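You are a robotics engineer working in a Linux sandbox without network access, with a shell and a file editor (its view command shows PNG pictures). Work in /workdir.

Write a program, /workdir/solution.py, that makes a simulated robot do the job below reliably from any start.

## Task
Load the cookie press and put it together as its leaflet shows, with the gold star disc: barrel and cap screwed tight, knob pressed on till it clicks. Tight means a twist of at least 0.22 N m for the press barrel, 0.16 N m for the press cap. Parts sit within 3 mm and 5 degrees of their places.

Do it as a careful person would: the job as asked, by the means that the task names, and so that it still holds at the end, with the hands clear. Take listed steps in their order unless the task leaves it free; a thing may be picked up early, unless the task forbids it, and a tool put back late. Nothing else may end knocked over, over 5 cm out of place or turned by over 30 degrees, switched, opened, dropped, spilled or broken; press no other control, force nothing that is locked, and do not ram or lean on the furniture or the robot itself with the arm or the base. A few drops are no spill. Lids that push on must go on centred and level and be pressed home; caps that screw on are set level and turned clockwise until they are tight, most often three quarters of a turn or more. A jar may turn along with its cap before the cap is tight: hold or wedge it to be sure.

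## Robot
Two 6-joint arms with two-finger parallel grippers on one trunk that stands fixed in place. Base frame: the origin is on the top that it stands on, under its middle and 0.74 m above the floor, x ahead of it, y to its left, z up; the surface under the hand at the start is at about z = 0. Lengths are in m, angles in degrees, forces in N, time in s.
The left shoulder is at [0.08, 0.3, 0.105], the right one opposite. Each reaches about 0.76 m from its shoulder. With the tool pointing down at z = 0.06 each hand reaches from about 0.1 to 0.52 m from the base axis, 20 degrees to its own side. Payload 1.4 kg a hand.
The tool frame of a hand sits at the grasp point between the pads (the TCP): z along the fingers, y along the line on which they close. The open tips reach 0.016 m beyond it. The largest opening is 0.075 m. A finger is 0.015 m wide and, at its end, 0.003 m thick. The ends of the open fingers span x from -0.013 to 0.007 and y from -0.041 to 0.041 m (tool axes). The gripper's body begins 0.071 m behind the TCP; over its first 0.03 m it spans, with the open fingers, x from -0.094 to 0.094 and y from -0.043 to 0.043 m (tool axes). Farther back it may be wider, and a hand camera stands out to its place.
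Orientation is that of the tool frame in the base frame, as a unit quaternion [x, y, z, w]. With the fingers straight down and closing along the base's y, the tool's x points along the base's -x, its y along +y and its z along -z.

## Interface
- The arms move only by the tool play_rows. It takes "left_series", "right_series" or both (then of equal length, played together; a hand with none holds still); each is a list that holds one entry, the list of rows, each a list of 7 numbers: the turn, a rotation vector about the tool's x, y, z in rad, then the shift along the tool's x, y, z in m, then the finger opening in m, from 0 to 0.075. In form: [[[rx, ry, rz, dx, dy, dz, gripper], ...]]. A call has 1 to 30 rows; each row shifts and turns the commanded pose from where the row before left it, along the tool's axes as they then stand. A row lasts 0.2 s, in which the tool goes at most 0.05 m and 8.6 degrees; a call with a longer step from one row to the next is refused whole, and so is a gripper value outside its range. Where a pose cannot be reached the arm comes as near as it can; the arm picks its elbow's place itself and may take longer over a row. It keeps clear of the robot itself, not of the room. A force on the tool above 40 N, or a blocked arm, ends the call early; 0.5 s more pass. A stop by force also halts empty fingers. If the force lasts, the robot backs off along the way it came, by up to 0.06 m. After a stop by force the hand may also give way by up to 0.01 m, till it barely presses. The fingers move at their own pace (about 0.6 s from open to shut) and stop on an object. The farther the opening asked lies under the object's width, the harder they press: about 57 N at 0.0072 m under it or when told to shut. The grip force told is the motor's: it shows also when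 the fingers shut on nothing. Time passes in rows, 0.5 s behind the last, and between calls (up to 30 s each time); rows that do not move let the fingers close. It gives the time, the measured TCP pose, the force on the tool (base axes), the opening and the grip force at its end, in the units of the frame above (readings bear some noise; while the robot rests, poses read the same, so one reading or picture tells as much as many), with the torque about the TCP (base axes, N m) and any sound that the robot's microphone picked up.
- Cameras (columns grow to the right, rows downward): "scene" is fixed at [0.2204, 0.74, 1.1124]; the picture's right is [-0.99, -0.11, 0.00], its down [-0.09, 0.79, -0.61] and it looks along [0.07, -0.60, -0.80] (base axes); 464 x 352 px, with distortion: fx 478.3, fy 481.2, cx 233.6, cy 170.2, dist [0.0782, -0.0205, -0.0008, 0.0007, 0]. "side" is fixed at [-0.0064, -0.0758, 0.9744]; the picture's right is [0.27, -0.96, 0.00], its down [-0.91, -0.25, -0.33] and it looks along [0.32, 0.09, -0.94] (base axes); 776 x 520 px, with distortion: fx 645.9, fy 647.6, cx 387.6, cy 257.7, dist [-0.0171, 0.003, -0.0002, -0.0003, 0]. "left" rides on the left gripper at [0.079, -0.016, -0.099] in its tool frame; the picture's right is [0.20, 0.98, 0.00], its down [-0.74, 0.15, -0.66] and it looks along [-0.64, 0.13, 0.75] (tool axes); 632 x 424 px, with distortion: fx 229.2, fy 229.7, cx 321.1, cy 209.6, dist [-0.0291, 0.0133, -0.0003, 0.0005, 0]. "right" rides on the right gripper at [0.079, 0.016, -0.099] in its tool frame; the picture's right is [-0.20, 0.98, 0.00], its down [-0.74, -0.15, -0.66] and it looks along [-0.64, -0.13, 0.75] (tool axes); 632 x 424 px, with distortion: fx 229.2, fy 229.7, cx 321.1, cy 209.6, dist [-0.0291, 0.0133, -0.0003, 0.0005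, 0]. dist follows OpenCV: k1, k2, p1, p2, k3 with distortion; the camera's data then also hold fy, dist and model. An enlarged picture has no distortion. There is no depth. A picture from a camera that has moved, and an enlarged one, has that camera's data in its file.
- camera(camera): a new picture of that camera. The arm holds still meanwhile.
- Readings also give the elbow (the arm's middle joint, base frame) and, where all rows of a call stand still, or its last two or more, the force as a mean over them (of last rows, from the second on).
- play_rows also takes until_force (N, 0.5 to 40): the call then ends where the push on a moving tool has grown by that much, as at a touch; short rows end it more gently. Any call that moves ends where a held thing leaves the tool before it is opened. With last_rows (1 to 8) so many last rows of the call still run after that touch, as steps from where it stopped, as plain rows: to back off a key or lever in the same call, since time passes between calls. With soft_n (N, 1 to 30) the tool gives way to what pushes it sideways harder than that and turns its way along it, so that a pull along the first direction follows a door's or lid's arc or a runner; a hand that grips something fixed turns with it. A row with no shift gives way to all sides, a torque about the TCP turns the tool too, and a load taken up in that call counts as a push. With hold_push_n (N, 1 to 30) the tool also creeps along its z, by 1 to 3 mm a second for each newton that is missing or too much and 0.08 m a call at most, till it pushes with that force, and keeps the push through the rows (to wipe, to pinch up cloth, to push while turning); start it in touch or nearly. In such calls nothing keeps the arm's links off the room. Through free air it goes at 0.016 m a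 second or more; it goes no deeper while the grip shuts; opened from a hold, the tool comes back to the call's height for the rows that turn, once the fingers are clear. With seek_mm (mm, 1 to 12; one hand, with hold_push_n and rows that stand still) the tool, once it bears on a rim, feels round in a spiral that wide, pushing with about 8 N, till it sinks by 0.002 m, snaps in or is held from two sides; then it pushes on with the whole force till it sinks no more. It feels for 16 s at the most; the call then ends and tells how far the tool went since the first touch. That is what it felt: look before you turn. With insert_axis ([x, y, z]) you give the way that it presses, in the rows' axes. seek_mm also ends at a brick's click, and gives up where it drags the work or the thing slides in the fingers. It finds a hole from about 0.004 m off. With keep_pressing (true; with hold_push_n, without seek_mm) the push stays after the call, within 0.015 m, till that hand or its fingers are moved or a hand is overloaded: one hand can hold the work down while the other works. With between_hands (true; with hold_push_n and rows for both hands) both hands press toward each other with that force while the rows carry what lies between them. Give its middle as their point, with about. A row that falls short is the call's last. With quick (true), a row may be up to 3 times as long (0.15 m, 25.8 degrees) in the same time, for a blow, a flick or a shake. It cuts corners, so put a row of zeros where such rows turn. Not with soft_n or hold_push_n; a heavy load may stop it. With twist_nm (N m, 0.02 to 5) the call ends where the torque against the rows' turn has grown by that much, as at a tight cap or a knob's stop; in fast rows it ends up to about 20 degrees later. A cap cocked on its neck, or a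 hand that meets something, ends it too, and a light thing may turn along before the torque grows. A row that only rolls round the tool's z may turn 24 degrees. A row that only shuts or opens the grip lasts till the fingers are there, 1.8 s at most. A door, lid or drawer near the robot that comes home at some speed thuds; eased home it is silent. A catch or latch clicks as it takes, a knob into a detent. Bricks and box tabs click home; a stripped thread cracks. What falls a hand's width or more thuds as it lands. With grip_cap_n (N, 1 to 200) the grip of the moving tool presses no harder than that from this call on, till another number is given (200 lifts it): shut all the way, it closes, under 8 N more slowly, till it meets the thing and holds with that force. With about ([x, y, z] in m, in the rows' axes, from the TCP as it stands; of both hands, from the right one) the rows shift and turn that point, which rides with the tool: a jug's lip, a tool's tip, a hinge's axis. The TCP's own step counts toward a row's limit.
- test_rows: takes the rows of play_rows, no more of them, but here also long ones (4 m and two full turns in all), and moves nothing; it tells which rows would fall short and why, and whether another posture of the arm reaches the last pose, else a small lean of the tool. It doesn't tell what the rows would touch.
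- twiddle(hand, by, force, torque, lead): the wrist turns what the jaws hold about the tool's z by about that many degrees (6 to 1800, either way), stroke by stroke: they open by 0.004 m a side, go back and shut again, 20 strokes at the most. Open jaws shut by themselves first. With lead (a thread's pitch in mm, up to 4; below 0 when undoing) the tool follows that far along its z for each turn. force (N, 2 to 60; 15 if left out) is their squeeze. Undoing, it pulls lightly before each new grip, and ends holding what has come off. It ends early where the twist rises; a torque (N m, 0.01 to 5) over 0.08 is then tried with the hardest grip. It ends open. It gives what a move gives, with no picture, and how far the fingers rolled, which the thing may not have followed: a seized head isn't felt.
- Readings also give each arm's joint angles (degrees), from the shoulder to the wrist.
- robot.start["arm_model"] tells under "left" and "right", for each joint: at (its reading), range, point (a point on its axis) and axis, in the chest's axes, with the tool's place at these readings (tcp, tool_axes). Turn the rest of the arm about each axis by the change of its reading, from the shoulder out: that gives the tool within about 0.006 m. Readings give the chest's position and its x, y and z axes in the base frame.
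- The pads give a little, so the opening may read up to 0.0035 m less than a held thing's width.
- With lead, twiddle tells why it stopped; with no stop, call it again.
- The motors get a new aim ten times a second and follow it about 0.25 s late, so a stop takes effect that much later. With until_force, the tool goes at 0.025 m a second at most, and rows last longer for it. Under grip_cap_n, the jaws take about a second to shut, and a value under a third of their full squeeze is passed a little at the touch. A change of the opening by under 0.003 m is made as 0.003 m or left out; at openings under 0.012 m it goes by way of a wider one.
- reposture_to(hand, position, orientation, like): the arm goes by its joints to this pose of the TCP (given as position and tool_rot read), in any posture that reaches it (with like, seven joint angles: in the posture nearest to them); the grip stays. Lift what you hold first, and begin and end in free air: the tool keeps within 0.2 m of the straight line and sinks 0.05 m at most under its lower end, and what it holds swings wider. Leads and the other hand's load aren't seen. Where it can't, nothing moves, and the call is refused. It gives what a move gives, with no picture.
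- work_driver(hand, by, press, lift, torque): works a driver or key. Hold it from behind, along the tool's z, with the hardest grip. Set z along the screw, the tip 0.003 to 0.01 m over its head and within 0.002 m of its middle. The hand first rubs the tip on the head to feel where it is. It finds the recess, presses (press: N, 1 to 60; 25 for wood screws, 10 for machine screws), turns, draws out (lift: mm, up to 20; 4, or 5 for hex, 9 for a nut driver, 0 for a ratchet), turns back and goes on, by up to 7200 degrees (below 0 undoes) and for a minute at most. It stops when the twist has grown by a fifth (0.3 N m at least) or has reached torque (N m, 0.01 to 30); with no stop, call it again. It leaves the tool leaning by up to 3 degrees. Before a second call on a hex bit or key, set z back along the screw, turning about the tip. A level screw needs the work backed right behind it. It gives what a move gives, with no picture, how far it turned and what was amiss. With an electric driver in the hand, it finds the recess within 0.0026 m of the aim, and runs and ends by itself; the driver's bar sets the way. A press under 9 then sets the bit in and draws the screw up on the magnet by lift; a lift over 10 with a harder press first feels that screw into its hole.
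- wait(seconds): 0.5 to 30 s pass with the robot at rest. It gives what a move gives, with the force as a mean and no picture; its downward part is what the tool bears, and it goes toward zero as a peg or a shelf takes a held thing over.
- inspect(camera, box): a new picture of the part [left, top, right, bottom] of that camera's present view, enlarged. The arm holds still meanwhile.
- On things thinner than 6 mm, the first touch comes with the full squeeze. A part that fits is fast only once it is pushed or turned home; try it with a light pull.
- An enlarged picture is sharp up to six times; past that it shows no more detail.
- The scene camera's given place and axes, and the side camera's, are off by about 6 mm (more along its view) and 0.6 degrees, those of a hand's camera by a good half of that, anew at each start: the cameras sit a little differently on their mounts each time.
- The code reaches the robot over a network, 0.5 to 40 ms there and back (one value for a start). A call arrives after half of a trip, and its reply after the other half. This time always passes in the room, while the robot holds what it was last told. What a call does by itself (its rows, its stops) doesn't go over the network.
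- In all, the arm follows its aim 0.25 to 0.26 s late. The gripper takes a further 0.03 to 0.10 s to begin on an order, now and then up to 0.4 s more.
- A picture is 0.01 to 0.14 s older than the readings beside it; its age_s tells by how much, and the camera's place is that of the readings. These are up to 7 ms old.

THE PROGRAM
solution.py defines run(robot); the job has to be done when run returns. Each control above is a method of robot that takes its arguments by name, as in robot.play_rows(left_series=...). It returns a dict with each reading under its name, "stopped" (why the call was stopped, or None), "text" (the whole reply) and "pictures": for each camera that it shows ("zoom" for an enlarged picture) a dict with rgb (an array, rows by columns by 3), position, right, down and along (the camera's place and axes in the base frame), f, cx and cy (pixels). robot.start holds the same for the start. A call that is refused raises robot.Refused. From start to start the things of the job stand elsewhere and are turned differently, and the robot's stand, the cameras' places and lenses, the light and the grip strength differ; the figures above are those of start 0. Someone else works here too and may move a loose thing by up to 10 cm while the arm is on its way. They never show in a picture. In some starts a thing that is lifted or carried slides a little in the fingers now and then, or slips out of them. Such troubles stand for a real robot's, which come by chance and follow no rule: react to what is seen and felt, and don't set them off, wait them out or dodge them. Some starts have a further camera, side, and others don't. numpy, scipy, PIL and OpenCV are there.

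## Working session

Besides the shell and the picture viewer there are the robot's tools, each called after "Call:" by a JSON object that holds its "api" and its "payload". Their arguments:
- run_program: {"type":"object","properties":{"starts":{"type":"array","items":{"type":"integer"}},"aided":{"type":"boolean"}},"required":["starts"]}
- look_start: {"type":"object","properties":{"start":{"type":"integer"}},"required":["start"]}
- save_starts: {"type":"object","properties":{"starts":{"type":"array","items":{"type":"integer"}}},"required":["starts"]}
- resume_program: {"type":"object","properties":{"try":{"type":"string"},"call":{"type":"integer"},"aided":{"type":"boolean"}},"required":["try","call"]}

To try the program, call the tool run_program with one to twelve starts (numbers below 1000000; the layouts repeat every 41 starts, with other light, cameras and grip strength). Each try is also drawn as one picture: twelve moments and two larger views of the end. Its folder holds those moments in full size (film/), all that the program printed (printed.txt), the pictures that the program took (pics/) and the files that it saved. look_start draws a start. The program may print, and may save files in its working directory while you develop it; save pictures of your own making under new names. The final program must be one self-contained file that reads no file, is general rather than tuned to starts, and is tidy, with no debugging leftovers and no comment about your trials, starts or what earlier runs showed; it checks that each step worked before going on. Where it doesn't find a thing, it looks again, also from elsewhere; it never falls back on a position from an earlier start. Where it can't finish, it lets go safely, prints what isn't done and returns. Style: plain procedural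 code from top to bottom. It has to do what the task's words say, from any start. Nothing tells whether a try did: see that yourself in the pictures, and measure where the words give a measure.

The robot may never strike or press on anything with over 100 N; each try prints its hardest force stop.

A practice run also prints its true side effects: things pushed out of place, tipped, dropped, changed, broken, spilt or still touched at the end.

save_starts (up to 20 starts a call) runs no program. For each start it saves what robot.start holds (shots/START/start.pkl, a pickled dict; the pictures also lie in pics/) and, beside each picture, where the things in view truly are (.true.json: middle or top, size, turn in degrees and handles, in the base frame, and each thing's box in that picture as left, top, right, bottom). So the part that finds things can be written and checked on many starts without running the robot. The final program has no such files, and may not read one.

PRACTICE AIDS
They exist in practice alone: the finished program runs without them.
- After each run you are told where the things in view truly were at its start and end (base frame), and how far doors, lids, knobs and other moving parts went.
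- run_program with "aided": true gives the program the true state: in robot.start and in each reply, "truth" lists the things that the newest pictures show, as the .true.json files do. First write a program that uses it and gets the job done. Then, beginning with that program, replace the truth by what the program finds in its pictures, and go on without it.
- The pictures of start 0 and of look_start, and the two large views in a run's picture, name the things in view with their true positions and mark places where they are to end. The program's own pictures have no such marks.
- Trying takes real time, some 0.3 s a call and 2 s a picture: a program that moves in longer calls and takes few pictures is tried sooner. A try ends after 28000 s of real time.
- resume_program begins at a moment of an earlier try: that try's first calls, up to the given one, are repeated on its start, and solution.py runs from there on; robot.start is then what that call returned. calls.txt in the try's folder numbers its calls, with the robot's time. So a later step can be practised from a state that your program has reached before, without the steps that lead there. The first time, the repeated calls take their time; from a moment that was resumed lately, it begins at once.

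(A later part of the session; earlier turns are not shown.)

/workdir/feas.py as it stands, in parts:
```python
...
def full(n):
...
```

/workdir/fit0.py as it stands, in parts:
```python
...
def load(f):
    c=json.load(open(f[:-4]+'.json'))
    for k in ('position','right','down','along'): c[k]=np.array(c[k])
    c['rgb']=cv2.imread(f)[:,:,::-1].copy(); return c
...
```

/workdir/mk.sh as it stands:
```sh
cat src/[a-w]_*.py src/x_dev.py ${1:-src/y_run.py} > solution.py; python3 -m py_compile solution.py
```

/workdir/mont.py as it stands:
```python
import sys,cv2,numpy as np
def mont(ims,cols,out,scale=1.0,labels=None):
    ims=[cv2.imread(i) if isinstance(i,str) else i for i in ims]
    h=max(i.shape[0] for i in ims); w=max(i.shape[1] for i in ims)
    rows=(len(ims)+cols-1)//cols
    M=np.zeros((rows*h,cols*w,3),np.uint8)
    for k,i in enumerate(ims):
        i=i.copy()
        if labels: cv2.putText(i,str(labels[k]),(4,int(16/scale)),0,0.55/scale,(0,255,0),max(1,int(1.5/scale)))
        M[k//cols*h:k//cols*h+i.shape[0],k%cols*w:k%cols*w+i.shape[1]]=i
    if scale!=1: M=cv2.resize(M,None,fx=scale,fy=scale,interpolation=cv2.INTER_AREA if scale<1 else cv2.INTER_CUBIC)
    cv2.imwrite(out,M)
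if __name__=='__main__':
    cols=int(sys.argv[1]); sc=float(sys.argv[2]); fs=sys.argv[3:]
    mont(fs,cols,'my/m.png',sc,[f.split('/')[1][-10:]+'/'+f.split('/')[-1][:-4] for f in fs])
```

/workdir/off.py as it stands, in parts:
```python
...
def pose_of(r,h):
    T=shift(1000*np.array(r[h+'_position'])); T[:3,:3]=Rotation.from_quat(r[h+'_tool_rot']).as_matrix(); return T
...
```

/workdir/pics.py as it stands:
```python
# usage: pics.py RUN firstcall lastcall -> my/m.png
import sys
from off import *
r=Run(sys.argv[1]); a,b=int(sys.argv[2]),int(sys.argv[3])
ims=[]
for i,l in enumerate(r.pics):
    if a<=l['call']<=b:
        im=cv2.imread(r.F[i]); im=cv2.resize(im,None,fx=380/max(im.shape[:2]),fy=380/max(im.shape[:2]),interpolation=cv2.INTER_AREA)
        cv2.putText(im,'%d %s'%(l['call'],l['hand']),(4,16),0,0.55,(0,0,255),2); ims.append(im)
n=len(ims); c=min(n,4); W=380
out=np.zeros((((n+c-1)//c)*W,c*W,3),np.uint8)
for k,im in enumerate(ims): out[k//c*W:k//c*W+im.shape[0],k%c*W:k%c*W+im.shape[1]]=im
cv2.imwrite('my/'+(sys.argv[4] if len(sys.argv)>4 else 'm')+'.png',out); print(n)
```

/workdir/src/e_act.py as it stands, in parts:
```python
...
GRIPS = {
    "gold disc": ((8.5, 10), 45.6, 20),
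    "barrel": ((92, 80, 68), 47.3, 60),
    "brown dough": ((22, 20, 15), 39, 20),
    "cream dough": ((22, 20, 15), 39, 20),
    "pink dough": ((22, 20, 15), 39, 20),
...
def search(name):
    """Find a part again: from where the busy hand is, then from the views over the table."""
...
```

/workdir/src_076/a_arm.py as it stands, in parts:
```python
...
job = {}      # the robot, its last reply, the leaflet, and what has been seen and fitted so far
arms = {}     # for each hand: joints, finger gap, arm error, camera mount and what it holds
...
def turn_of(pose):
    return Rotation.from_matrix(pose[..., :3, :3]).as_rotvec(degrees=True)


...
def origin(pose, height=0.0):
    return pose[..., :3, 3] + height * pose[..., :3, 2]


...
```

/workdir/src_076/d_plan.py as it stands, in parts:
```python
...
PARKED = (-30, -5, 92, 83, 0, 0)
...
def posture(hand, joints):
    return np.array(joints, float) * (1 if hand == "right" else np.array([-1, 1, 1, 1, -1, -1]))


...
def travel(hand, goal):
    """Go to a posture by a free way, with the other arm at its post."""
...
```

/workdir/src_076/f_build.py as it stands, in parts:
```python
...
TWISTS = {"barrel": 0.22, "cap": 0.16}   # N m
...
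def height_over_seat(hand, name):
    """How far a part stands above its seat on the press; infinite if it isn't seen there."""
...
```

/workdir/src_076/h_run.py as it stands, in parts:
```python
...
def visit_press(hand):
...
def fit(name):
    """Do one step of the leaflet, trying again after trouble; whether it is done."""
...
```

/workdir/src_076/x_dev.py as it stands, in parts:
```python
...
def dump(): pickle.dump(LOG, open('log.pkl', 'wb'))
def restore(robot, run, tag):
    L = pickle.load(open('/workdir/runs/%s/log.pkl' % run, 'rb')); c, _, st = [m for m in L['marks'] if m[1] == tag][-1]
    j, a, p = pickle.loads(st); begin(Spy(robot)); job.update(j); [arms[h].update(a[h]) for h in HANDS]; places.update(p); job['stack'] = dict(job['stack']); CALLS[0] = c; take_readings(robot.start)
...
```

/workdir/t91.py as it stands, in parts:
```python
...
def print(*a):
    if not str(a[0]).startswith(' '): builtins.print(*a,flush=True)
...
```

```bash
cd /workdir; cat t65.py; cat src/a_arm.py | sed -n '/^def take_readings/,$p'
```

```text
import re,glob,sys,numpy as np
for f in sorted(sum([glob.glob('runs/%s_*/dev.txt'%a) for a in sys.argv[1:]],[])):
    out=[]
    for part in ('barrel','cap'):
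        t=open(f).read(); m=re.search(r'== call \d+ %s '%part,t)
        if not m: continue
        S=re.findall(r'stroke (\d+) (\d+) \[([^\]]*)\]',t[t.rfind('== call',0,m.start()):m.start()])
        tw=np.array(S[-1][2].split(),float); out.append('%s n=%d push %s last %s'%(part,len(S),S[-1][0],tw[-3:]))
    print(f[5:17],' | '.join(out))
def take_readings(reply):
    job["reply"] = listen(reply)
    for hand in HANDS:
        tool = shift(1000 * np.array(reply[hand + "_position"]))
        tool[:3, :3] = Rotation.from_quat(reply[hand + "_tool_rot"]).as_matrix()
        angles = posture(hand, np.delete(reply[hand + "_joint angles"], 2) - np.array([0, 0, 0, 0, 90, 0]))
        arms[hand]["joints"] = np.nanmean([angles, solve_joints(hand, tool)], axis=0)
        arms[hand]["gap"] = 1000 * reply[hand + "_finger_gap"]
    return reply


def play(hand, postures, **options):
    """One row to each posture. After a stop, or short of a row, the robot goes on from where it is."""
    poses = links(hand, [arms[hand]["command"], *postures])[3]
    moves = inv(poses[:-1]) @ poses[1:]
    rows = np.c_[np.radians(turn_of(moves)), origin(moves) / 1000,
                 [arms[hand]["opening"] / 1000] * len(moves)]
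    reply = take_readings(job["robot"].play_rows(**{hand + "_series": [rows.round(9).tolist()]}, **options))
    stopped = reply["stopped"] or "out of reach" in reply["text"] and "out of reach"
    arms[hand]["command"] = postures[-1]
    for side in HANDS:
        if stopped and (side == hand or side + " hand" in stopped):
            arms[side]["command"] = arms[side]["joints"]
    return stopped


def drive(hand, path, step):
    """Lead the command through these postures, evenly in joint space; what stopped it, if anything."""
    postures = []
    for start, end in zip([arms[hand]["command"], *path], path):
        count = 1
        while True:
            line = np.linspace(start, end, count + 1)
            poses = links(hand, line)[3]
            moves = inv(poses[:-1]) @ poses[1:]
            excess = max(norm(origin(moves), axis=1).max() / step, norm(turn_of(moves), axis=1).max() / 8)
            if excess <= 1:
                break
            count = max(count + 1, int(count * excess))
        postures += list(line[1:])
    for first in range(0, len(postures), 30):
        some = postures[first:first + 30]
        stopped = play(hand, some)
        if stopped and "left the tool" in stopped:  # squashed dough sets this off too; a look will tell
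            return drive(hand, postures[first + norm(some - arms[hand]["joints"], axis=1).argmin():], step)
        if stopped:
            return stopped
    return None


def set_fingers(hand, opening, force=200):
    arms[hand]["opening"] = float(np.clip(opening, 0, 75))
    play(hand, [arms[hand]["command"]], grip_cap_n=force)
    play(hand, [arms[hand]["command"]] * 2)


def levers(hand, joints, point):
    """Each joint's torque for a unit force (N) and a unit torque (N m) at a point of the tool."""
    tool = true_links(hand, joints)[3]
    nudges = true_links(hand, joints + 0.01 * np.eye(6))[3] @ inv(tool)
    return np.c_[(apply(nudges, point[None])[:, 0] - point) / 1000,
                 np.radians(turn_of(nudges))] / np.radians(0.01)


def pushing(hand, joints, point, force):
    """The command that makes the soft joints push with this force while they stand at these angles."""
    return joints + levers(hand, joints, point)[:, :3] @ force / STIFFNESS


def load_at(hand, point):
    """The force and torque that the tool exerts, from how far the joints trail their command."""
    joints = arms[hand]["joints"]
    likely = np.array([4.0, 4.0, 20.0, 0.15, 0.15, 1.0])
    slopes = levers(hand, joints, point) * likely / STIFFNESS[:, None]
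    trail = arms[hand]["command"] - joints
    return likely * np.linalg.solve(slopes.T @ slopes + 0.1 * np.eye(6), slopes.T @ trail)


def strain(hand):
    """By how many degrees the joints trail their command; friction alone makes up to one."""
    return abs(arms[hand]["command"] - arms[hand]["joints"]).max()


def zero_strain(hand):
    """In free air, what the joints trail by beyond friction is load or drift of the command."""
    trail = arms[hand]["command"] - arms[hand]["joints"]
    arms[hand]["command"] = arms[hand]["joints"] + np.clip(trail, -0.4, 0.4)


def relax(hand):
    """Take any push off the joints, so that the hand doesn't spring on when it lets go."""
    for limit in (0.7, 0.9, 1.3, 1.8):
        if strain(hand) < limit:
            break
        drive(hand, [arms[hand]["joints"]], 8)
```

```bash
cd /workdir && for d in runs/076_start{34,75,79,73} runs/072_start{95,96,97,99}; do echo "## $d"; awk '/plan cap/{p=1} /== call.* cap/{p=0} p' $d/dev.txt | grep "plan\|stroke\|regrip\|height\|lower" | cut -c1-190; done; ls runs/078_start35; tail -5 runs/078_start35/calls.txt | cut -c1-200
```

```text
## runs/076_start34
  plan cap ('right', [-8.0, -17.0, 141.0, 31.0, 10.0, 28.0], 24, 12) 3.9 0
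  lower 61.0 [ -0.42  -1.34 -55.02] [ 1.12  1.74 -4.17 -0.05 -0.2  -0.11] 0.0
  stroke 18 0 [0.15 0.15 0.17 0.12 0.09 0.01 0.03] [-0.56  1.38 -3.09]
  regrip 0.74 [ 326.12 -177.79  125.83]
  stroke 18 0 [0.16 0.11 0.13 0.19 0.14 0.14 0.1  0.06 0.05] [-1.12  2.16 -3.71]
  regrip 0.74 [ 325.99 -177.92  124.33]
  stroke 18 0 [0.17 0.14 0.14 0.12 0.13 0.13 0.09 0.07 0.05 0.08] [-1.29  2.06 -4.24]
  regrip 0.74 [ 325.18 -177.98  122.68]
  stroke 18 0 [0.15 0.12 0.15 0.08 0.12 0.02 0.08 0.01] [-0.42  0.48 -3.49]
  regrip 0.73 [ 324.83 -178.28  121.43]
  stroke 18 10 [0.18 0.12 0.16 0.22 0.29 0.37 0.47] [-3.28  0.71 -3.13]
  height cap [ 322.54 -176.5     1.38] rest 0.59 0.36 [ 0.  -0.5] part 0.71 0.18 [-0.5  0. ]
## runs/076_start75
  plan cap ('right', [-9.0, -17.0, 141.0, 31.0, 10.0, 27.0], 24, 12) 3.7 0
  lower 61.0 [  0.53  -0.86 -55.2 ] [ 0.49  0.94 -2.23  0.01 -0.1  -0.04] 0.0
  stroke 18 0 [0.11 0.12 0.15 0.03 0.12 0.05] [-0.64  0.75 -3.51]
  regrip 0.72 [ 359.98 -122.42  125.51]
  stroke 18 0 [0.16 0.1  0.11 0.1  0.15 0.08 0.05 0.07] [-0.48  2.66 -4.3 ]
  regrip 0.72 [ 359.98 -121.83  124.32]
  stroke 18 0 [0.17 0.14 0.12 0.17 0.1  0.09 0.11 0.05] [-0.57  1.03 -4.16]
  regrip 0.71 [ 360.19 -122.74  122.45]
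  stroke 18 0 [0.16 0.16 0.15 0.15 0.17 0.13 0.13 0.08 0.14 0.11 0.06] [-0.11  1.5  -4.46]
  regrip 0.71 [ 359.98 -122.48  121.41]
  stroke 18 10 [0.15 0.09 0.12 0.3  0.39] [-2.14 -0.11 -3.91]
  height cap [ 360.95 -123.25    1.32] rest 0.59 0.38 [0. 0.] part 0.74 0.19 [0. 0.]
## runs/076_start79
  plan cap ('left', [-57.0, 38.0, 78.0, 34.0, 6.0, 6.0], 31, 12) 3.3 0
  lower 61.0 [ -1.82  -0.61 -54.98] [ 2.07 -0.66 -2.65 -0.12 -0.02 -0.08] 0.0
  stroke 18 0 [0.13 0.13 0.16 0.17 0.22 0.16 0.08 0.04] [ 1.66  2.57 -2.61]
  regrip 0.77 [333.73  56.89 125.51]
  stroke 18 0 [0.22 0.23 0.14 0.17 0.08 0.18 0.16 0.12 0.11 0.11] [ 3.09  4.41 -3.97]
  regrip 0.77 [333.47  56.72 123.74]
  stroke 18 0 [0.21 0.23 0.21 0.08 0.15 0.15 0.15 0.1  0.06 0.02] [ 2.21  3.73 -3.57]
  regrip 0.77 [333.32  56.8  122.54]
  stroke 18 0 [0.16 0.19 0.13 0.12 0.06 0.07 0.1  0.04] [ 2.6   3.95 -3.23]
  regrip 0.76 [333.08  56.55 120.82]
  stroke 18 2 [0.18 0.18 0.2  0.18 0.15 0.16 0.26 0.32 0.29 0.39 0.39] [ 3.79  8.45 -3.58]
  height cap [336.86  62.39   1.22] rest 0.58 0.36 [0. 0.] part 0.74 0.20 [0. 0.]
## runs/076_start73
  plan cap ('right', [11.0, -12.0, 141.0, 24.0, -1.0, -1.0], 31, 12) 3.8 0
  plan cap ('right', [11.0, -18.0, 144.0, 34.0, 19.0, 35.0], 31, 12) 4.0 0
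  lower 61.0 [ -1.07  -0.53 -55.2 ] [ 1.5   0.83 -2.2   0.07 -0.04  0.02] 0.0
  stroke 18 0 [ 0.07  0.04  0.02  0.03 -0.05] [-1.22 -1.1  -1.17]
  regrip 0.78 [347.57 -87.27 125.6 ]
  stroke 18 0 [ 0.17  0.15  0.07  0.15  0.1   0.09  0.08 -0.02] [-1.61  0.13 -1.65]
  regrip 0.78 [346.53 -86.28 124.18]
  stroke 18 0 [0.11 0.14 0.07 0.06 0.12 0.05 0.03] [-1.18 -1.73 -2.14]
  regrip 0.77 [347.19 -87.27 123.13]
  stroke 18 0 [0.11 0.14 0.11 0.09 0.15 0.05 0.14 0.02] [-1.88 -0.51 -2.06]
  regrip 0.77 [347.49 -87.26 121.38]
  stroke 18 6 [0.17 0.19 0.13 0.16 0.11 0.24 0.39 0.38] [-3.52  0.23 -2.08]
  height cap [345.1  -85.4    1.31] rest 0.61 0.36 [0. 0.] part 0.73 0.23 [0. 0.]
## runs/072_start95
  plan cap ('left', [-59.0, 37.0, 79.0, 29.0, 5.0, 4.0], 31, 12) 3.4 0
  lower 61.0 [ -1.09   0.47 -54.69] [ 1.9  -1.86 -3.28 -0.06 -0.09  0.05] 0.0
  stroke 18 0 [0.12 0.08 0.09 0.1  0.05] [ 1.81  2.3  -3.88]
  regrip 0.78 [378.14  29.71 125.41]
  stroke 18 0 [ 0.1   0.11  0.09  0.09  0.06  0.05 -0.03] [ 3.02  3.65 -4.73]
  regrip 0.77 [378.1   29.84 123.75]
  stroke 18 0 [ 0.07  0.09  0.07  0.09  0.03  0.02 -0.02] [ 2.98  2.72 -4.84]
  regrip 0.77 [378.12  29.77 122.07]
  stroke 18 0 [0.12 0.07 0.11 0.1  0.13 0.03 0.04] [ 3.89  2.98 -4.92]
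  regrip 0.79 [378.33  29.65 121.29]
  stroke 18 2 [0.1  0.1  0.11 0.25 0.31 0.21 0.39 0.46] [ 5.06  9.12 -4.83]
  height cap [384.74  37.7    0.97] rest 0.61 0.36 [0. 0.] part 0.82 0.20 [0. 0.]
## runs/072_start96
  plan cap ('right', [10.0, -7.0, 135.0, 29.0, -2.0, -4.0], 24, 12) 3.9 0
  lower 61.0 [ -2.17  -0.85 -55.24] [ 1.75  0.87 -3.49  0.11  0.    0.05] 0.0
  stroke 18 0 [0.1  0.05 0.04 0.   0.06] [-1.1   0.62 -2.03]
  regrip 0.74 [272.01 -91.41 123.42]
  stroke 18 0 [0.08 0.02 0.03 0.1  0.09 0.07 0.04] [-0.75  0.56 -2.54]
  regrip 0.73 [272.22 -91.99 121.97]
  stroke 18 0 [0.1  0.04 0.06 0.05 0.05 0.02 0.01] [-1.02  0.37 -2.73]
  regrip 0.74 [272.11 -91.35 120.84]
  stroke 18 0 [0.08 0.08 0.05 0.08 0.05 0.04 0.02] [-0.91  0.1  -2.45]
  regrip 0.75 [271.5  -91.09 119.04]
  stroke 18 4 [ 0.09 -0.02  0.15  0.17  0.29  0.29  0.39  0.31] [-4.17  0.37 -2.74]
  height cap [269.42 -91.24  -0.76] rest 0.55 0.35 [0. 0.] part 0.74 0.20 [0. 0.]
## runs/072_start97
  plan cap ('right', [28.0, -2.0, 132.0, 17.0, -3.0, -2.0], 31, 12) 3.7 0
  lower 61.0 [ -1.67   0.55 -55.74] [ 1.29  1.06 -2.26  0.02 -0.03  0.01] 0.0
  stroke 18 0 [0.08 0.17 0.09 0.11 0.03] [-2.21  0.72 -3.3 ]
  regrip 0.77 [321.82  39.58 124.94]
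  stroke 18 0 [ 0.08  0.06  0.06  0.06  0.04 -0.07 -0.03] [-3.37  2.49 -5.37]
  regrip 0.78 [321.05  40.41 124.54]
  stroke 18 0 [ 0.15  0.13  0.12  0.1   0.09  0.05  0.01 -0.03] [-2.82  1.37 -5.23]
  regrip 0.76 [321.76  39.69 122.93]
  stroke 18 0 [ 0.16  0.19  0.12  0.07  0.13  0.08  0.12  0.07  0.01 -0.01] [-2.9   2.11 -5.35]
  regrip 0.76 [320.88  40.25 121.4 ]
  stroke 18 4 [0.07 0.1  0.14 0.16 0.2  0.26 0.22 0.37] [-9.52  1.85 -5.21]
  height cap [313.45  42.29   1.12] rest 0.57 0.35 [0. 0.] part 0.70 0.19 [0. 0.]
  regrip 0.76 [314.71  41.67 120.17]
  stroke 22 21 [0.41 0.41] [-4.08 -2.6  -5.33]
  height cap [311.07  42.14   0.56] rest 0.55 0.34 [0.  0.5] part 0.77 0.19 [0. 0.]
## runs/072_start99
  plan cap ('right', [8.0, -10.0, 139.0, 26.0, -5.0, -10.0], 31, 12) 3.8 0
  lower 61.0 [ -0.28   0.38 -55.45] [ 1.03  0.82 -2.33  0.03 -0.04 -0.02] 0.0
  stroke 18 0 [0.14 0.17 0.16 0.17 0.07 0.08] [-1.11 -0.12  0.76]
  regrip 0.79 [319.4  -57.19 125.2 ]
  stroke 18 0 [0.15 0.19 0.14 0.2  0.19 0.17 0.21 0.18 0.17 0.23 0.21 0.16] [-0.56 -0.   -0.76]
  regrip 0.79 [319.73 -57.29 123.81]
  stroke 18 0 [0.15 0.15 0.21 0.21 0.21 0.1  0.18 0.17 0.19 0.19 0.21] [-0.87 -0.13 -0.51]
  regrip 0.79 [320.2  -57.02 122.89]
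  stroke 18 0 [0.15 0.21 0.21 0.19 0.18 0.16 0.17 0.19 0.19 0.19 0.15 0.15 0.14] [-1.54  1.02 -1.04]
  regrip 0.76 [320.07 -57.12 121.08]
  stroke 18 4 [0.17 0.2  0.18 0.15 0.15 0.22 0.26 0.34 0.24 0.49] [-0.55 -0.73 -1.35]
  height cap [322.36 -56.8    2.12] rest 0.60 0.36 [0. 0.] part 0.70 0.21 [0. 0.]
calls.txt
dev.txt
film
film.png
log.pkl
pics
printed.txt
solution.py
1082 1200.8 s play_rows
1083 1201.7 s play_rows
1084 1202.7 s play_rows
1085 1204.2 s play_rows
1086 1204.2 s inspect
```

```bash
cd /workdir && awk '/stood cap/{p=1} /== call 859/{p=0} p' runs/078_start35/dev.txt | grep "aim\|press" | cut -c1-150; cat > x_exp.py <<'EOF'
def run(robot):
    try:
        restore(robot, '078_start35', 'cap')
        job['free'] = ('left',)
        travel('right', posture('right', PARKED))
        visit_press('left')
        print(height_over_seat('left', 'cap'))
        print(fit('cap'))
    except Exception: builtins.print(traceback.format_exc()[-900:])
    dump()
EOF
sh mk.sh x_exp.py
```

```text
  press mouth 0.7 [ 308.97 -166.67   -2.02] [0.53 0.45]
  aim 193 [-0.88 -1.48 -7.62] 0.3
  press mouth 0.69 [ 309.6  -166.42   -1.79] [0.48 0.41]
  aim 193 [0.76 0.75 0.61] 0.54
  press mouth 0.68 [ 309.95 -166.38   -1.89] [0.38 0.43]
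  aim 182 [ -0.11   0.23 -10.34] 0.57
  press mouth 0.67 [ 309.25 -166.28   -1.87] [0.55 0.37]
  aim 182 [-0.47 -0.45  0.12] 0.29
```

Call:
{"api": "resume_program", "payload": {"try": "078_start35", "call": 859}}

```text
start 35: the program ran to its end; ended at 1040 s after 79 calls; force stops 0; side effects: none; picture: runs/079_start35/film.png
truly, at the start (base frame, m): cookie press foot middle [0.313, -0.174, 0.017], turned -91.0 degrees; gold star disc middle [0.291, -0.029, 0.02], turned -91.0 degrees; brown dough round middle [0.138, -0.064, 0.012], turned -55.0 degrees; cream dough round middle [0.341, 0.058, 0.022], turned -115.0 degrees; pink dough round middle [0.418, -0.28, 0.017], turned 90.0 degrees; press plunger middle [0.425, -0.542, 0.012], turned 161.0 degrees; orange stop collar middle [0.3, -0.43, 0.017], turned -90.0 degrees; press barrel middle [0.219, -0.205, 0.026], turned 94.0 degrees; press cap middle [0.314, -0.359, 0.018], turned 5.0 degrees; plunger knob middle [0.223, -0.43, 0.025], turned 144.0 degrees; press parts board middle [0.305, -0.38, 0.005], turned -90.0 degrees; dough board middle [0.292, 0.011, 0.009], turned -91.0 degrees; black cross disc middle [0.373, -0.031, 0.02], turned -91.0 degrees; silver sun disc middle [0.209, -0.028, 0.02], turned -91.0 degrees; yellow t-shirt middle [0.097, -0.994, 0.026], its own corners (two of the hem, then the upper outer ends) [[-0.017, -1.015, 0.002], [0.064, -1.015, 0.001], [0.115, -0.937, 0.004], [0.101, -0.999, 0.027]], the middle of its top edge [0.008, -0.959, 0.004], 23% lying open
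truly, at the end (base frame, m): cookie press foot middle [0.311, -0.163, 0.017], turned 83.0 degrees; brown dough round middle [0.311, -0.162, 0.036], turned -80.0 degrees; cream dough round middle [0.311, -0.163, 0.06], turned -153.0 degrees; pink dough round middle [0.311, -0.162, 0.084], turned -41.0 degrees; press plunger middle [0.311, -0.162, 0.137], turned -18.0 degrees; orange stop collar middle [0.3, -0.43, 0.017], turned -90.0 degrees; press barrel middle [0.311, -0.163, 0.076], turned -155.0 degrees; press cap middle [0.311, -0.163, 0.127], turned -73.0 degrees; plunger knob middle [0.223, -0.43, 0.025], turned 144.0 degrees; press parts board middle [0.305, -0.38, 0.005], turned -90.0 degrees; silver sun disc middle [0.209, -0.028, 0.02], turned -91.0 degrees; black cross disc middle [0.373, -0.031, 0.02], turned -91.0 degrees; dough board middle [0.292, 0.011, 0.009], turned -91.0 degrees; cookie press leaflet middle [0.569, -0.137, 0.133], turned -92.0 degrees
[866] 0.0
[938] True
```

```bash
cd /workdir && cut -c1-200 runs/079_start35/dev.txt; python3 pics.py 079_start35 859 940
```

```text
  press cap 0.73 [ 308.32 -167.78    3.64] [-0.13  0.17]
  height cap [ 308.7  -169.08    3.12] rest 0.46 0.35 [0. 0.] part 0.80 0.25 [0. 0.]
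0.0
  plan cap ('left', [-62.0, 25.0, 79.0, 30.0, -1.0, -0.0], 45, 12) 5.0 0
  see cap 0.69 [-1.22  0.01  0.41] 0.1
  see cap 0.7 [-0.18 -0.13 -0.74] 0.1
  stroke 18 0 [0.15 0.2  0.12 0.07 0.08] [-0.32  3.03 -5.14]
  regrip 0.72 [ 306.42 -167.35  122.72]
  stroke 18 0 [0.17 0.21 0.17 0.19 0.16 0.13 0.04 0.21 0.07 0.01] [ 2.44  5.04 -6.95]
  regrip 0.71 [ 310.65 -164.07  121.41]
  stroke 18 19 [0.64] [-2.54  2.94 -5.59]
  height cap [ 310.14 -164.53    2.69] rest 0.52 0.28 [0. 0.] part 0.50 0.19 [0.5 0. ]
True
7
```

View /workdir/my/m.png

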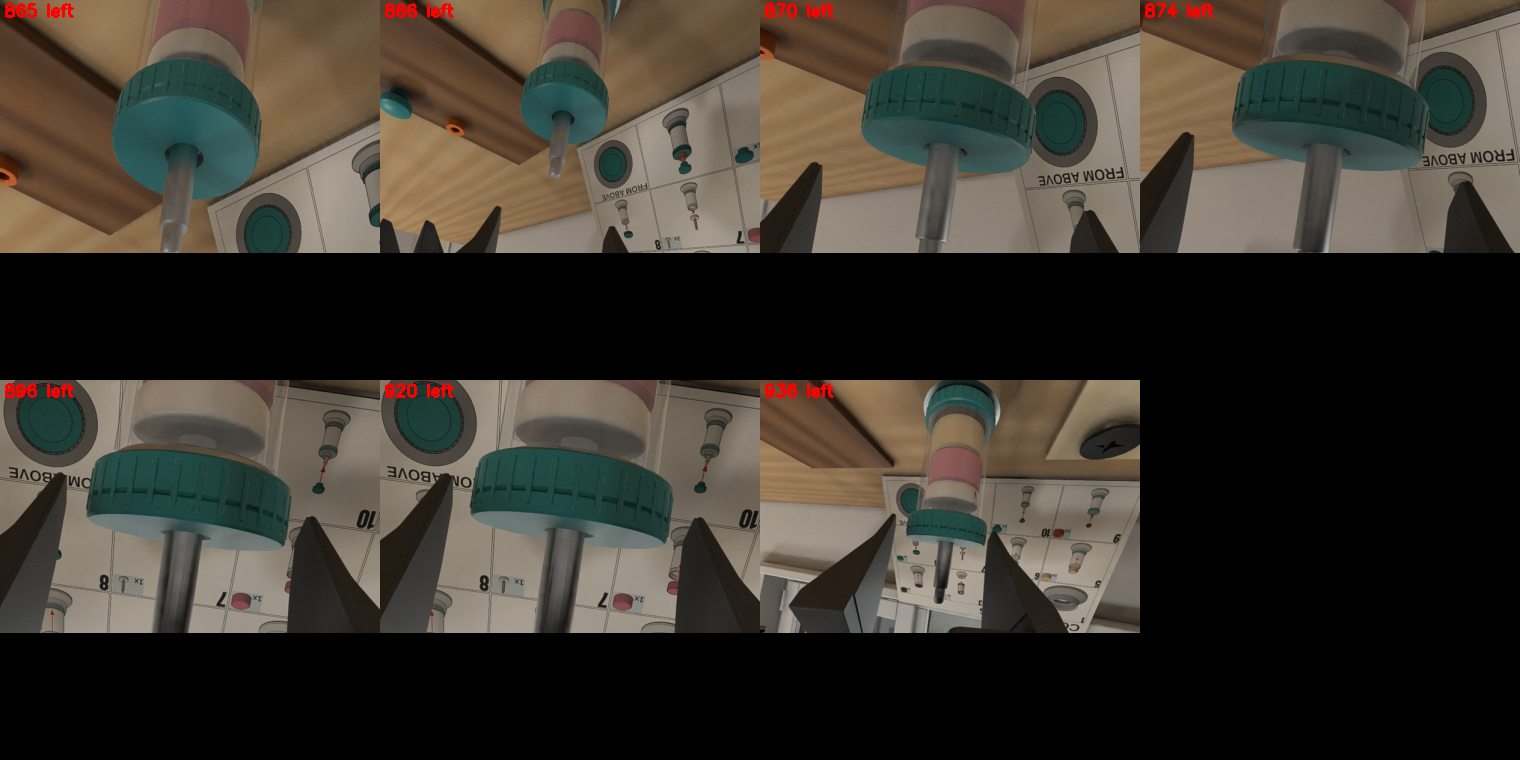

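```bash
cd /workdir && cat > t92.py <<'EOF'
# gather the screwing strokes of the logged runs
from off import *
out={}
for d in sorted(glob.glob('runs/06[4-9]_*/')+glob.glob('runs/07[0-9]_*/')):
    if not os.path.exists(d+'log.pkl'): continue
    try: L=pickle.load(open(d+'log.pkl','rb'))
    except Exception: continue
    marks=L['marks']
    for i,(c,tag,st) in enumerate(marks):
        if tag not in TWISTS or i==0: continue
        c0=marks[i-1][0]; j,a,p=pickle.loads(st); hand=j['busy']; arms.update(a); foot=origin(p['foot'])
        rows=[]; cmd=None
        for call,k,kw,r in L['plays']:
            if not c0<call<=c or hand+'_series' not in kw: continue
            T=pose_of(r,hand); gap=r[hand+'_finger_gap']*1000; S=np.array(kw[hand+'_series'][0])
            rows.append((call,T,gap,S,np.array(r[hand+'_ft_force']),np.array(r[hand+'_wrist_torque']),np.array(r[hand+'_joint angles'])))
        strokes=[]; cur=[]
        for prev,row in zip(rows,rows[1:]):
            call,T,gap,S,F,M,q=row
            cw=-(prev[1][:3,:3]@np.degrees(S[:,:3].sum(0)))[2]
            near=norm((origin(T)-foot)[:2])<45 and abs(gap+1.5-GRIPS[tag][1])<4.5 and S[0,6]==0 and len(S)<=4 and origin(T)[2]<(135 if tag=='barrel' else 160) and abs(origin(T)-origin(prev[1]))[2]<8
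            if near and cw>3: cur.append((call,-turn_of(T@inv(prev[1]))[2],cw,*F,*M,*q))
            elif cur and gap>GRIPS[tag][1]+1: strokes.append(np.array(cur)); cur=[]
        txt=open(d+'dev.txt').read(); m=re.search(r'== call %d '%c,txt); seg=txt[txt.rfind('== call',0,m.start()):m.start()]
        tw=[np.array(s.split(),float) for s in re.findall(r'stroke \d+ \d+ \[([^\]]*)\]',seg)]
        lean=re.findall(r'plan %s \(.*\], (-?\d+), \d+\)'%tag,seg)
        out[d[5:-1],tag]=(hand,strokes,tw,lean[-1] if lean else None,'trouble' in seg)
pickle.dump(out,open('strokes.pkl','wb'))
for part in TWISTS:
    for (d,tag),(hand,strokes,tw,lean,tr) in out.items():
        if tag==part: print(d,tag,hand[0],lean,'T' if tr else ' ',len(tw),[int(s[:,1].sum()) for s in strokes],int(sum(s[:,1].sum() for s in strokes)),'run %.2f'%max([np.median(t) for t in tw[:-1]] or [0]),'last',tw[-1][-3:] if tw else '')
EOF
python3 t92.py | cut -c1-130
```

```text
064_start41 barrel r 24   7 [61, 111, 111, 106, 114, 60] 565 run 0.29 last [0.54]
064_start52 barrel r 24   6 [85, 115, 110, 110, 78, 69] 570 run 0.10 last [0.33 0.37 0.39]
064_start59 barrel l 24   8 [61, 111, 112, 111, 110, 81, 114, 38] 740 run 0.32 last [0.36 0.46 0.52]
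064_start60 barrel l 31   6 [51, 110, 111, 111, 110] 495 run 0.14 last [0.52]
064_start68 barrel r 24   7 [65, 115, 110, 110, 109, 40, 19] 570 run 0.28 last [0.5  0.27 0.51]
065_start104 barrel l 31   6 [60, 110, 110, 111, 99, 9] 501 run 0.15 last [0.46 0.68]
065_start107 barrel l 31   6 [] 0 run 0.12 last [0.48 0.37]
065_start109 barrel l 31   6 [51, 111, 111, 106, 113] 494 run 0.09 last [0.62]
065_start63 barrel l 31   6 [55, 115, 111, 105, 108] 495 run 0.11 last [0.64]
065_start93 barrel r 24   6 [85, 114, 110, 109, 68, 9] 498 run 0.11 last [0.37 0.36]
065_start98 barrel r 24   8 [85, 110, 110, 110, 78, 39, 114, 10] 658 run 0.35 last [0.51 0.42]
068_start82 barrel r 31 T 7 [71, 106, 116, 111, 99, 115, 9] 630 run 0.27 last [0.37 0.4 ]
068_start83 barrel r 24   6 [86, 111, 111, 111, 88, 29] 538 run 0.27 last [0.3  0.42 0.37]
068_start84 barrel r 31   6 [61, 111, 111, 111, 109] 506 run 0.17 last [0.52]
068_start85 barrel r 31   6 [55, 105, 111, 106, 109] 488 run 0.10 last [0.53]
068_start86 barrel r 31   6 [50, 106, 106, 111, 105, 28] 508 run 0.15 last [0.31 0.42 0.49]
068_start87 barrel r 24   6 [84, 110, 110, 110, 79, 9] 504 run 0.12 last [0.41 0.52]
068_start88 barrel r 31   6 [62, 111, 110, 111, 110, 9] 514 run 0.14 last [0.41 0.43]
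068_start89 barrel r 31   6 [75, 116, 111, 111, 110] 525 run 0.23 last [0.61]
068_start90 barrel r 24 T 6 [75, 115, 111, 111, 99, 30] 543 run 0.08 last [0.2  0.36 0.41]
068_start91 barrel r 24   5 [80, 111, 111, 111, 68] 481 run 0.09 last [0.15 0.1  0.51]
068_start92 barrel l 31   6 [60, 116, 106, 111, 109] 503 run 0.15 last [0.56]
068_start94 barrel r 24 T 7 [70, 110, 110, 110, 88, 115, 9] 615 run 0.29 last [0.46 0.37]
072_start100 barrel l 24   5 [61, 112, 111, 112, 98] 496 run 0.08 last [0.25 0.46 0.41]
072_start101 barrel l 24   6 [50, 106, 111, 111, 109, 19] 508 run 0.11 last [0.31 0.37 0.52]
072_start102 barrel r 24   6 [75, 110, 110, 110, 88, 29] 526 run 0.06 last [0.31 0.42 0.37]
072_start103 barrel l 24   6 [75, 110, 110, 110, 98, 9] 515 run 0.14 last [0.48 0.59]
072_start105 barrel r 17   5 [90, 110, 110, 110, 67] 489 run 0.11 last [0.15 0.39 0.47]
072_start106 barrel l 24   6 [63, 108, 110, 109, 108, 19] 520 run 0.15 last [0.34 0.38 0.5 ]
072_start108 barrel r 24   6 [69, 115, 110, 110, 109, 30] 546 run 0.16 last [0.3 0.5 0.4]
072_start110 barrel r 24   7 [86, 110, 110, 110, 89, 39, 10] 558 run 0.36 last [0.41 0.38]
072_start95 barrel l 24   5 [69, 115, 105, 110, 88] 488 run 0.10 last [0.1  0.44 0.39]
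072_start96 barrel l 31   6 [50, 111, 111, 111, 110, 29] 524 run 0.13 last [0.34 0.43 0.37]
072_start97 barrel r 24   6 [61, 111, 111, 111, 109, 39] 545 run 0.15 last [0.32 0.39 0.45]
072_start99 barrel r 24   5 [65, 110, 110, 110, 98] 494 run 0.08 last [0.33 0.39 0.42]
074_start39 barrel r 17   5 [95, 110, 110, 110, 68] 495 run 0.07 last [0.07 0.38 0.48]
075_start38 barrel r 24   7 [55, 115, 105, 110, 108, 90, 19] 605 run 0.30 last [0.34 0.39 0.49]
075_start72 barrel l 31   6 [20, 40, 80, 91, 96, 89] 418 run 0.14 last [0.28 0.37 0.48]
075_start74 barrel r 31   6 [70, 110, 110, 111, 99, 9] 512 run 0.10 last [0.4  0.44]
075_start77 barrel r 24   6 [69, 110, 114, 109, 107, 9] 521 run 0.10 last [0.47 0.44]
076_start111 barrel l 31   7 [51, 110, 111, 111, 109, 69, 28] 592 run 0.34 last [0.28 0.37 0.62]
076_start34 barrel r 17   6 [90, 115, 110, 105, 109, 39] 571 run 0.15 last [0.3  0.38 0.41]
076_start35 barrel r 31   7 [79, 110, 109, 110, 98, 115] 624 run 0.31 last [0.49]
076_start73 barrel r 24   6 [60, 110, 110, 111, 113, 71] 577 run 0.15 last [0.23 0.4  0.39]
076_start75 barrel r 24   7 [81, 110, 111, 111, 89, 29, 29] 563 run 0.34 last [0.36 0.4  0.41]
076_start76 barrel r 31   8 [79, 115, 109, 109, 108, 39, 115, 30] 708 run 0.28 last [0.3  0.51 0.36]
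076_start78 barrel r 24   7 [70, 109, 111, 111, 108, 111, 9] 631 run 0.30 last [0.45 0.49]
076_start79 barrel r 24   7 [50, 115, 110, 111, 109, 110, 10] 618 run 0.24 last [0.44 0.43]
076_start80 barrel r 24   7 [86, 115, 110, 111, 78, 115, 9] 627 run 0.25 last [0.39 0.43]
076_start81 barrel l 31 T 6 [51, 105, 110, 111, 109] 488 run 0.14 last [0.56]
064_start41 cap l 31   6 [68, 109, 109, 109, 88, 9] 495 run 0.24 last [0.41 0.48]
064_start52 cap l 38   5 [64, 111, 110, 110, 78] 476 run 0.16 last [0.3  0.41 0.37]
064_start59 cap l 38   5 [51, 112, 111, 111, 99] 486 run 0.08 last [0.23 0.33 0.32]
064_start60 cap r 17   5 [99, 109, 109, 109, 67] 494 run 0.06 last [0.2  0.37 0.39]
064_start68 cap r 31   5 [56, 116, 111, 111, 79] 474 run 0.18 last [0.27 0.33 0.41]
065_start104 cap r 24   5 [66, 111, 116, 111, 89] 494 run 0.14 last [0.29 0.42 0.38]
065_start107 cap r 31   6 [55, 111, 106, 116, 89] 480 run 0.15 last [0.53]
065_start109 cap r 31   5 [55, 111, 111, 110, 88] 476 run 0.13 last [0.28 0.3  0.38]
065_start63 cap r 24   5 [66, 111, 111, 111, 69] 470 run 0.13 last [0.22 0.3  0.31]
065_start93 cap l 38   6 [64, 109, 110, 110, 108, 9] 512 run 0.20 last [0.44 0.5 ]
065_start98 cap l 38   6 [54, 109, 110, 110, 109, 10] 505 run 0.15 last [0.41 0.37]
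068_start82 cap l 31   5 [59, 113, 104, 114, 79] 471 run 0.13 last [0.29 0.34 0.37]
068_start83 cap r 24   5 [85, 111, 111, 110, 68] 487 run 0.07 last [0.29 0.25 0.47]
068_start84 cap r 31   6 [51, 111, 111, 111, 109] 495 run 0.16 last [0.53]
068_start85 cap l 31   5 [60, 111, 111, 111, 88] 483 run 0.06 last [0.21 0.31 0.38]
068_start86 cap l 38   5 [60, 111, 111, 111, 89] 484 run 0.11 last [0.3  0.34 0.32]
068_start87 cap l 38   6 [55, 110, 111, 111, 98, 9] 497 run 0.08 last [0.32 0.41]
068_start88 cap r 31   5 [55, 110, 115, 111, 89] 481 run 0.17 last [0.29 0.39 0.43]
068_start89 cap l 38   5 [59, 109, 109, 114, 78] 472 run 0.12 last [0.26 0.3  0.33]
068_start90 cap l 31   5 [70, 110, 109, 110, 69] 470 run 0.08 last [0.12 0.31 0.41]
068_start91 cap r 24   5 [65, 110, 110, 110, 78] 475 run 0.08 last [0.23 0.32 0.39]
068_start92 cap r 24   5 [66, 116, 106, 111, 69] 470 run 0.10 last [0.17 0.32 0.3 ]
068_start94 cap r 24   5 [70, 110, 110, 110, 68] 471 run 0.12 last [0.23 0.31 0.39]
072_start100 cap r 31   5 [56, 111, 111, 111, 89] 479 run 0.09 last [0.2  0.3  0.33]
072_start101 cap r 24   5 [90, 109, 109, 110, 57] 478 run 0.06 last [0.24 0.31 0.36]
072_start102 cap r 24   6 [70, 111, 110, 111, 88] 492 run 0.23 last [0.56]
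072_start103 cap l 31   6 [65, 110, 110, 110, 88] 485 run 0.14 last [0.61]
072_start105 cap r 24   5 [75, 111, 111, 110, 68] 477 run 0.12 last [0.21 0.34 0.46]
072_start106 cap l 38   5 [59, 110, 110, 109, 78] 468 run 0.15 last [0.26 0.34 0.44]
072_start108 cap r 31   6 [60, 110, 115, 111, 88] 486 run 0.20 last [0.54]
072_start110 cap r 24   5 [75, 111, 111, 111, 78] 487 run 0.11 last [0.32 0.25 0.45]
072_start95 cap l 31   5 [64, 110, 109, 109, 97] 492 run 0.10 last [0.21 0.39 0.46]
072_start96 cap r 24   5 [70, 115, 110, 110, 89] 497 run 0.07 last [0.29 0.39 0.31]
072_start97 cap r 31   6 [55, 111, 111, 117, 88, 10] 495 run 0.18 last [0.41 0.41]
072_start99 cap r 31   5 [59, 108, 108, 114, 88] 480 run 0.19 last [0.34 0.24 0.49]
074_start39 cap r 24   5 [75, 110, 111, 116, 87] 501 run 0.06 last [0.26 0.36 0.4 ]
075_start38 cap l 31   5 [65, 110, 111, 110, 69] 467 run 0.12 last [0.24 0.35 0.37]
075_start72 cap r 17   5 [95, 110, 110, 110, 57] 484 run 0.11 last [0.29 0.43 0.54]
075_start74 cap l 31   5 [74, 110, 109, 115, 68] 478 run 0.17 last [0.26 0.4  0.54]
075_start77 cap r 31   6 [60, 110, 115, 110, 108] 506 run 0.24 last [0.55]
076_start111 cap r 31   5 [55, 109, 115, 110, 78] 469 run 0.16 last [0.25 0.32 0.43]
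076_start34 cap r 24   5 [87, 112, 111, 112, 58] 481 run 0.13 last [0.29 0.37 0.47]
076_start73 cap r 31   5 [66, 111, 111, 111, 78] 478 run 0.11 last [0.24 0.39 0.38]
076_start75 cap r 24   5 [76, 111, 111, 111, 59] 470 run 0.14 last [0.12 0.3  0.39]
076_start76 cap r 24   5 [80, 110, 110, 110, 68] 479 run 0.14 last [0.27 0.41 0.36]
076_start78 cap l 38   5 [50, 110, 110, 110, 79] 462 run 0.15 last [0.25 0.31 0.32]
076_start79 cap l 31   5 [65, 110, 111, 110, 97] 495 run 0.15 last [0.29 0.39 0.39]
076_start80 cap r 24   5 [75, 111, 111, 111, 78] 487 run 0.06 last [0.24 0.34 0.4 ]
076_start81 cap r 24   5 [75, 110, 110, 110, 68] 475 run 0.07 last [0.3  0.31 0.46]
078_start35 cap r 45   4 [19, 70, 110, 9] 211 run 0.23 last [0.32 0.33]
```

```bash
cd /workdir && cat > t93.py <<'EOF'
import pickle,numpy as np,cv2
D=pickle.load(open('strokes.pkl','rb'))
ims=[]
for part in ('barrel','cap'):
    im=np.full((420,1400,3),255,np.uint8)
    for t in range(0,701,50): cv2.line(im,(2*t,0),(2*t,420),(220,)*3); cv2.putText(im,str(t),(2*t+2,412),0,.4,(0,0,0))
    for v in np.arange(0,0.7,.1): y=int(360-v*500); cv2.line(im,(0,y),(1400,y),(220,)*3); cv2.putText(im,'%.1f'%v,(2,y-2),0,.4,(0,0,0))
    rng=np.random.default_rng(0)
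    for (d,tag),(hand,strokes,tw,lean,tr) in D.items():
        if tag!=part or not strokes: continue
        c=tuple(int(x) for x in rng.integers(0,220,3)); tot=0
        for s,t in zip(strokes,tw):
            x=tot+np.cumsum(s[:,1]); tot=x[-1]
            if len(t)<len(x): continue
            y=t[:len(x)]
            cv2.polylines(im,[np.int32(np.c_[2*x,360-y*500])],False,c,1,cv2.LINE_AA); cv2.circle(im,(int(2*x[-1]),int(360-y[-1]*500)),2,c,-1)
    cv2.putText(im,part,(600,20),0,.7,(0,0,0)); ims.append(im)
cv2.imwrite('my/m.png',np.vstack(ims))
EOF
python3 t93.py
```

```text
(no output)
```

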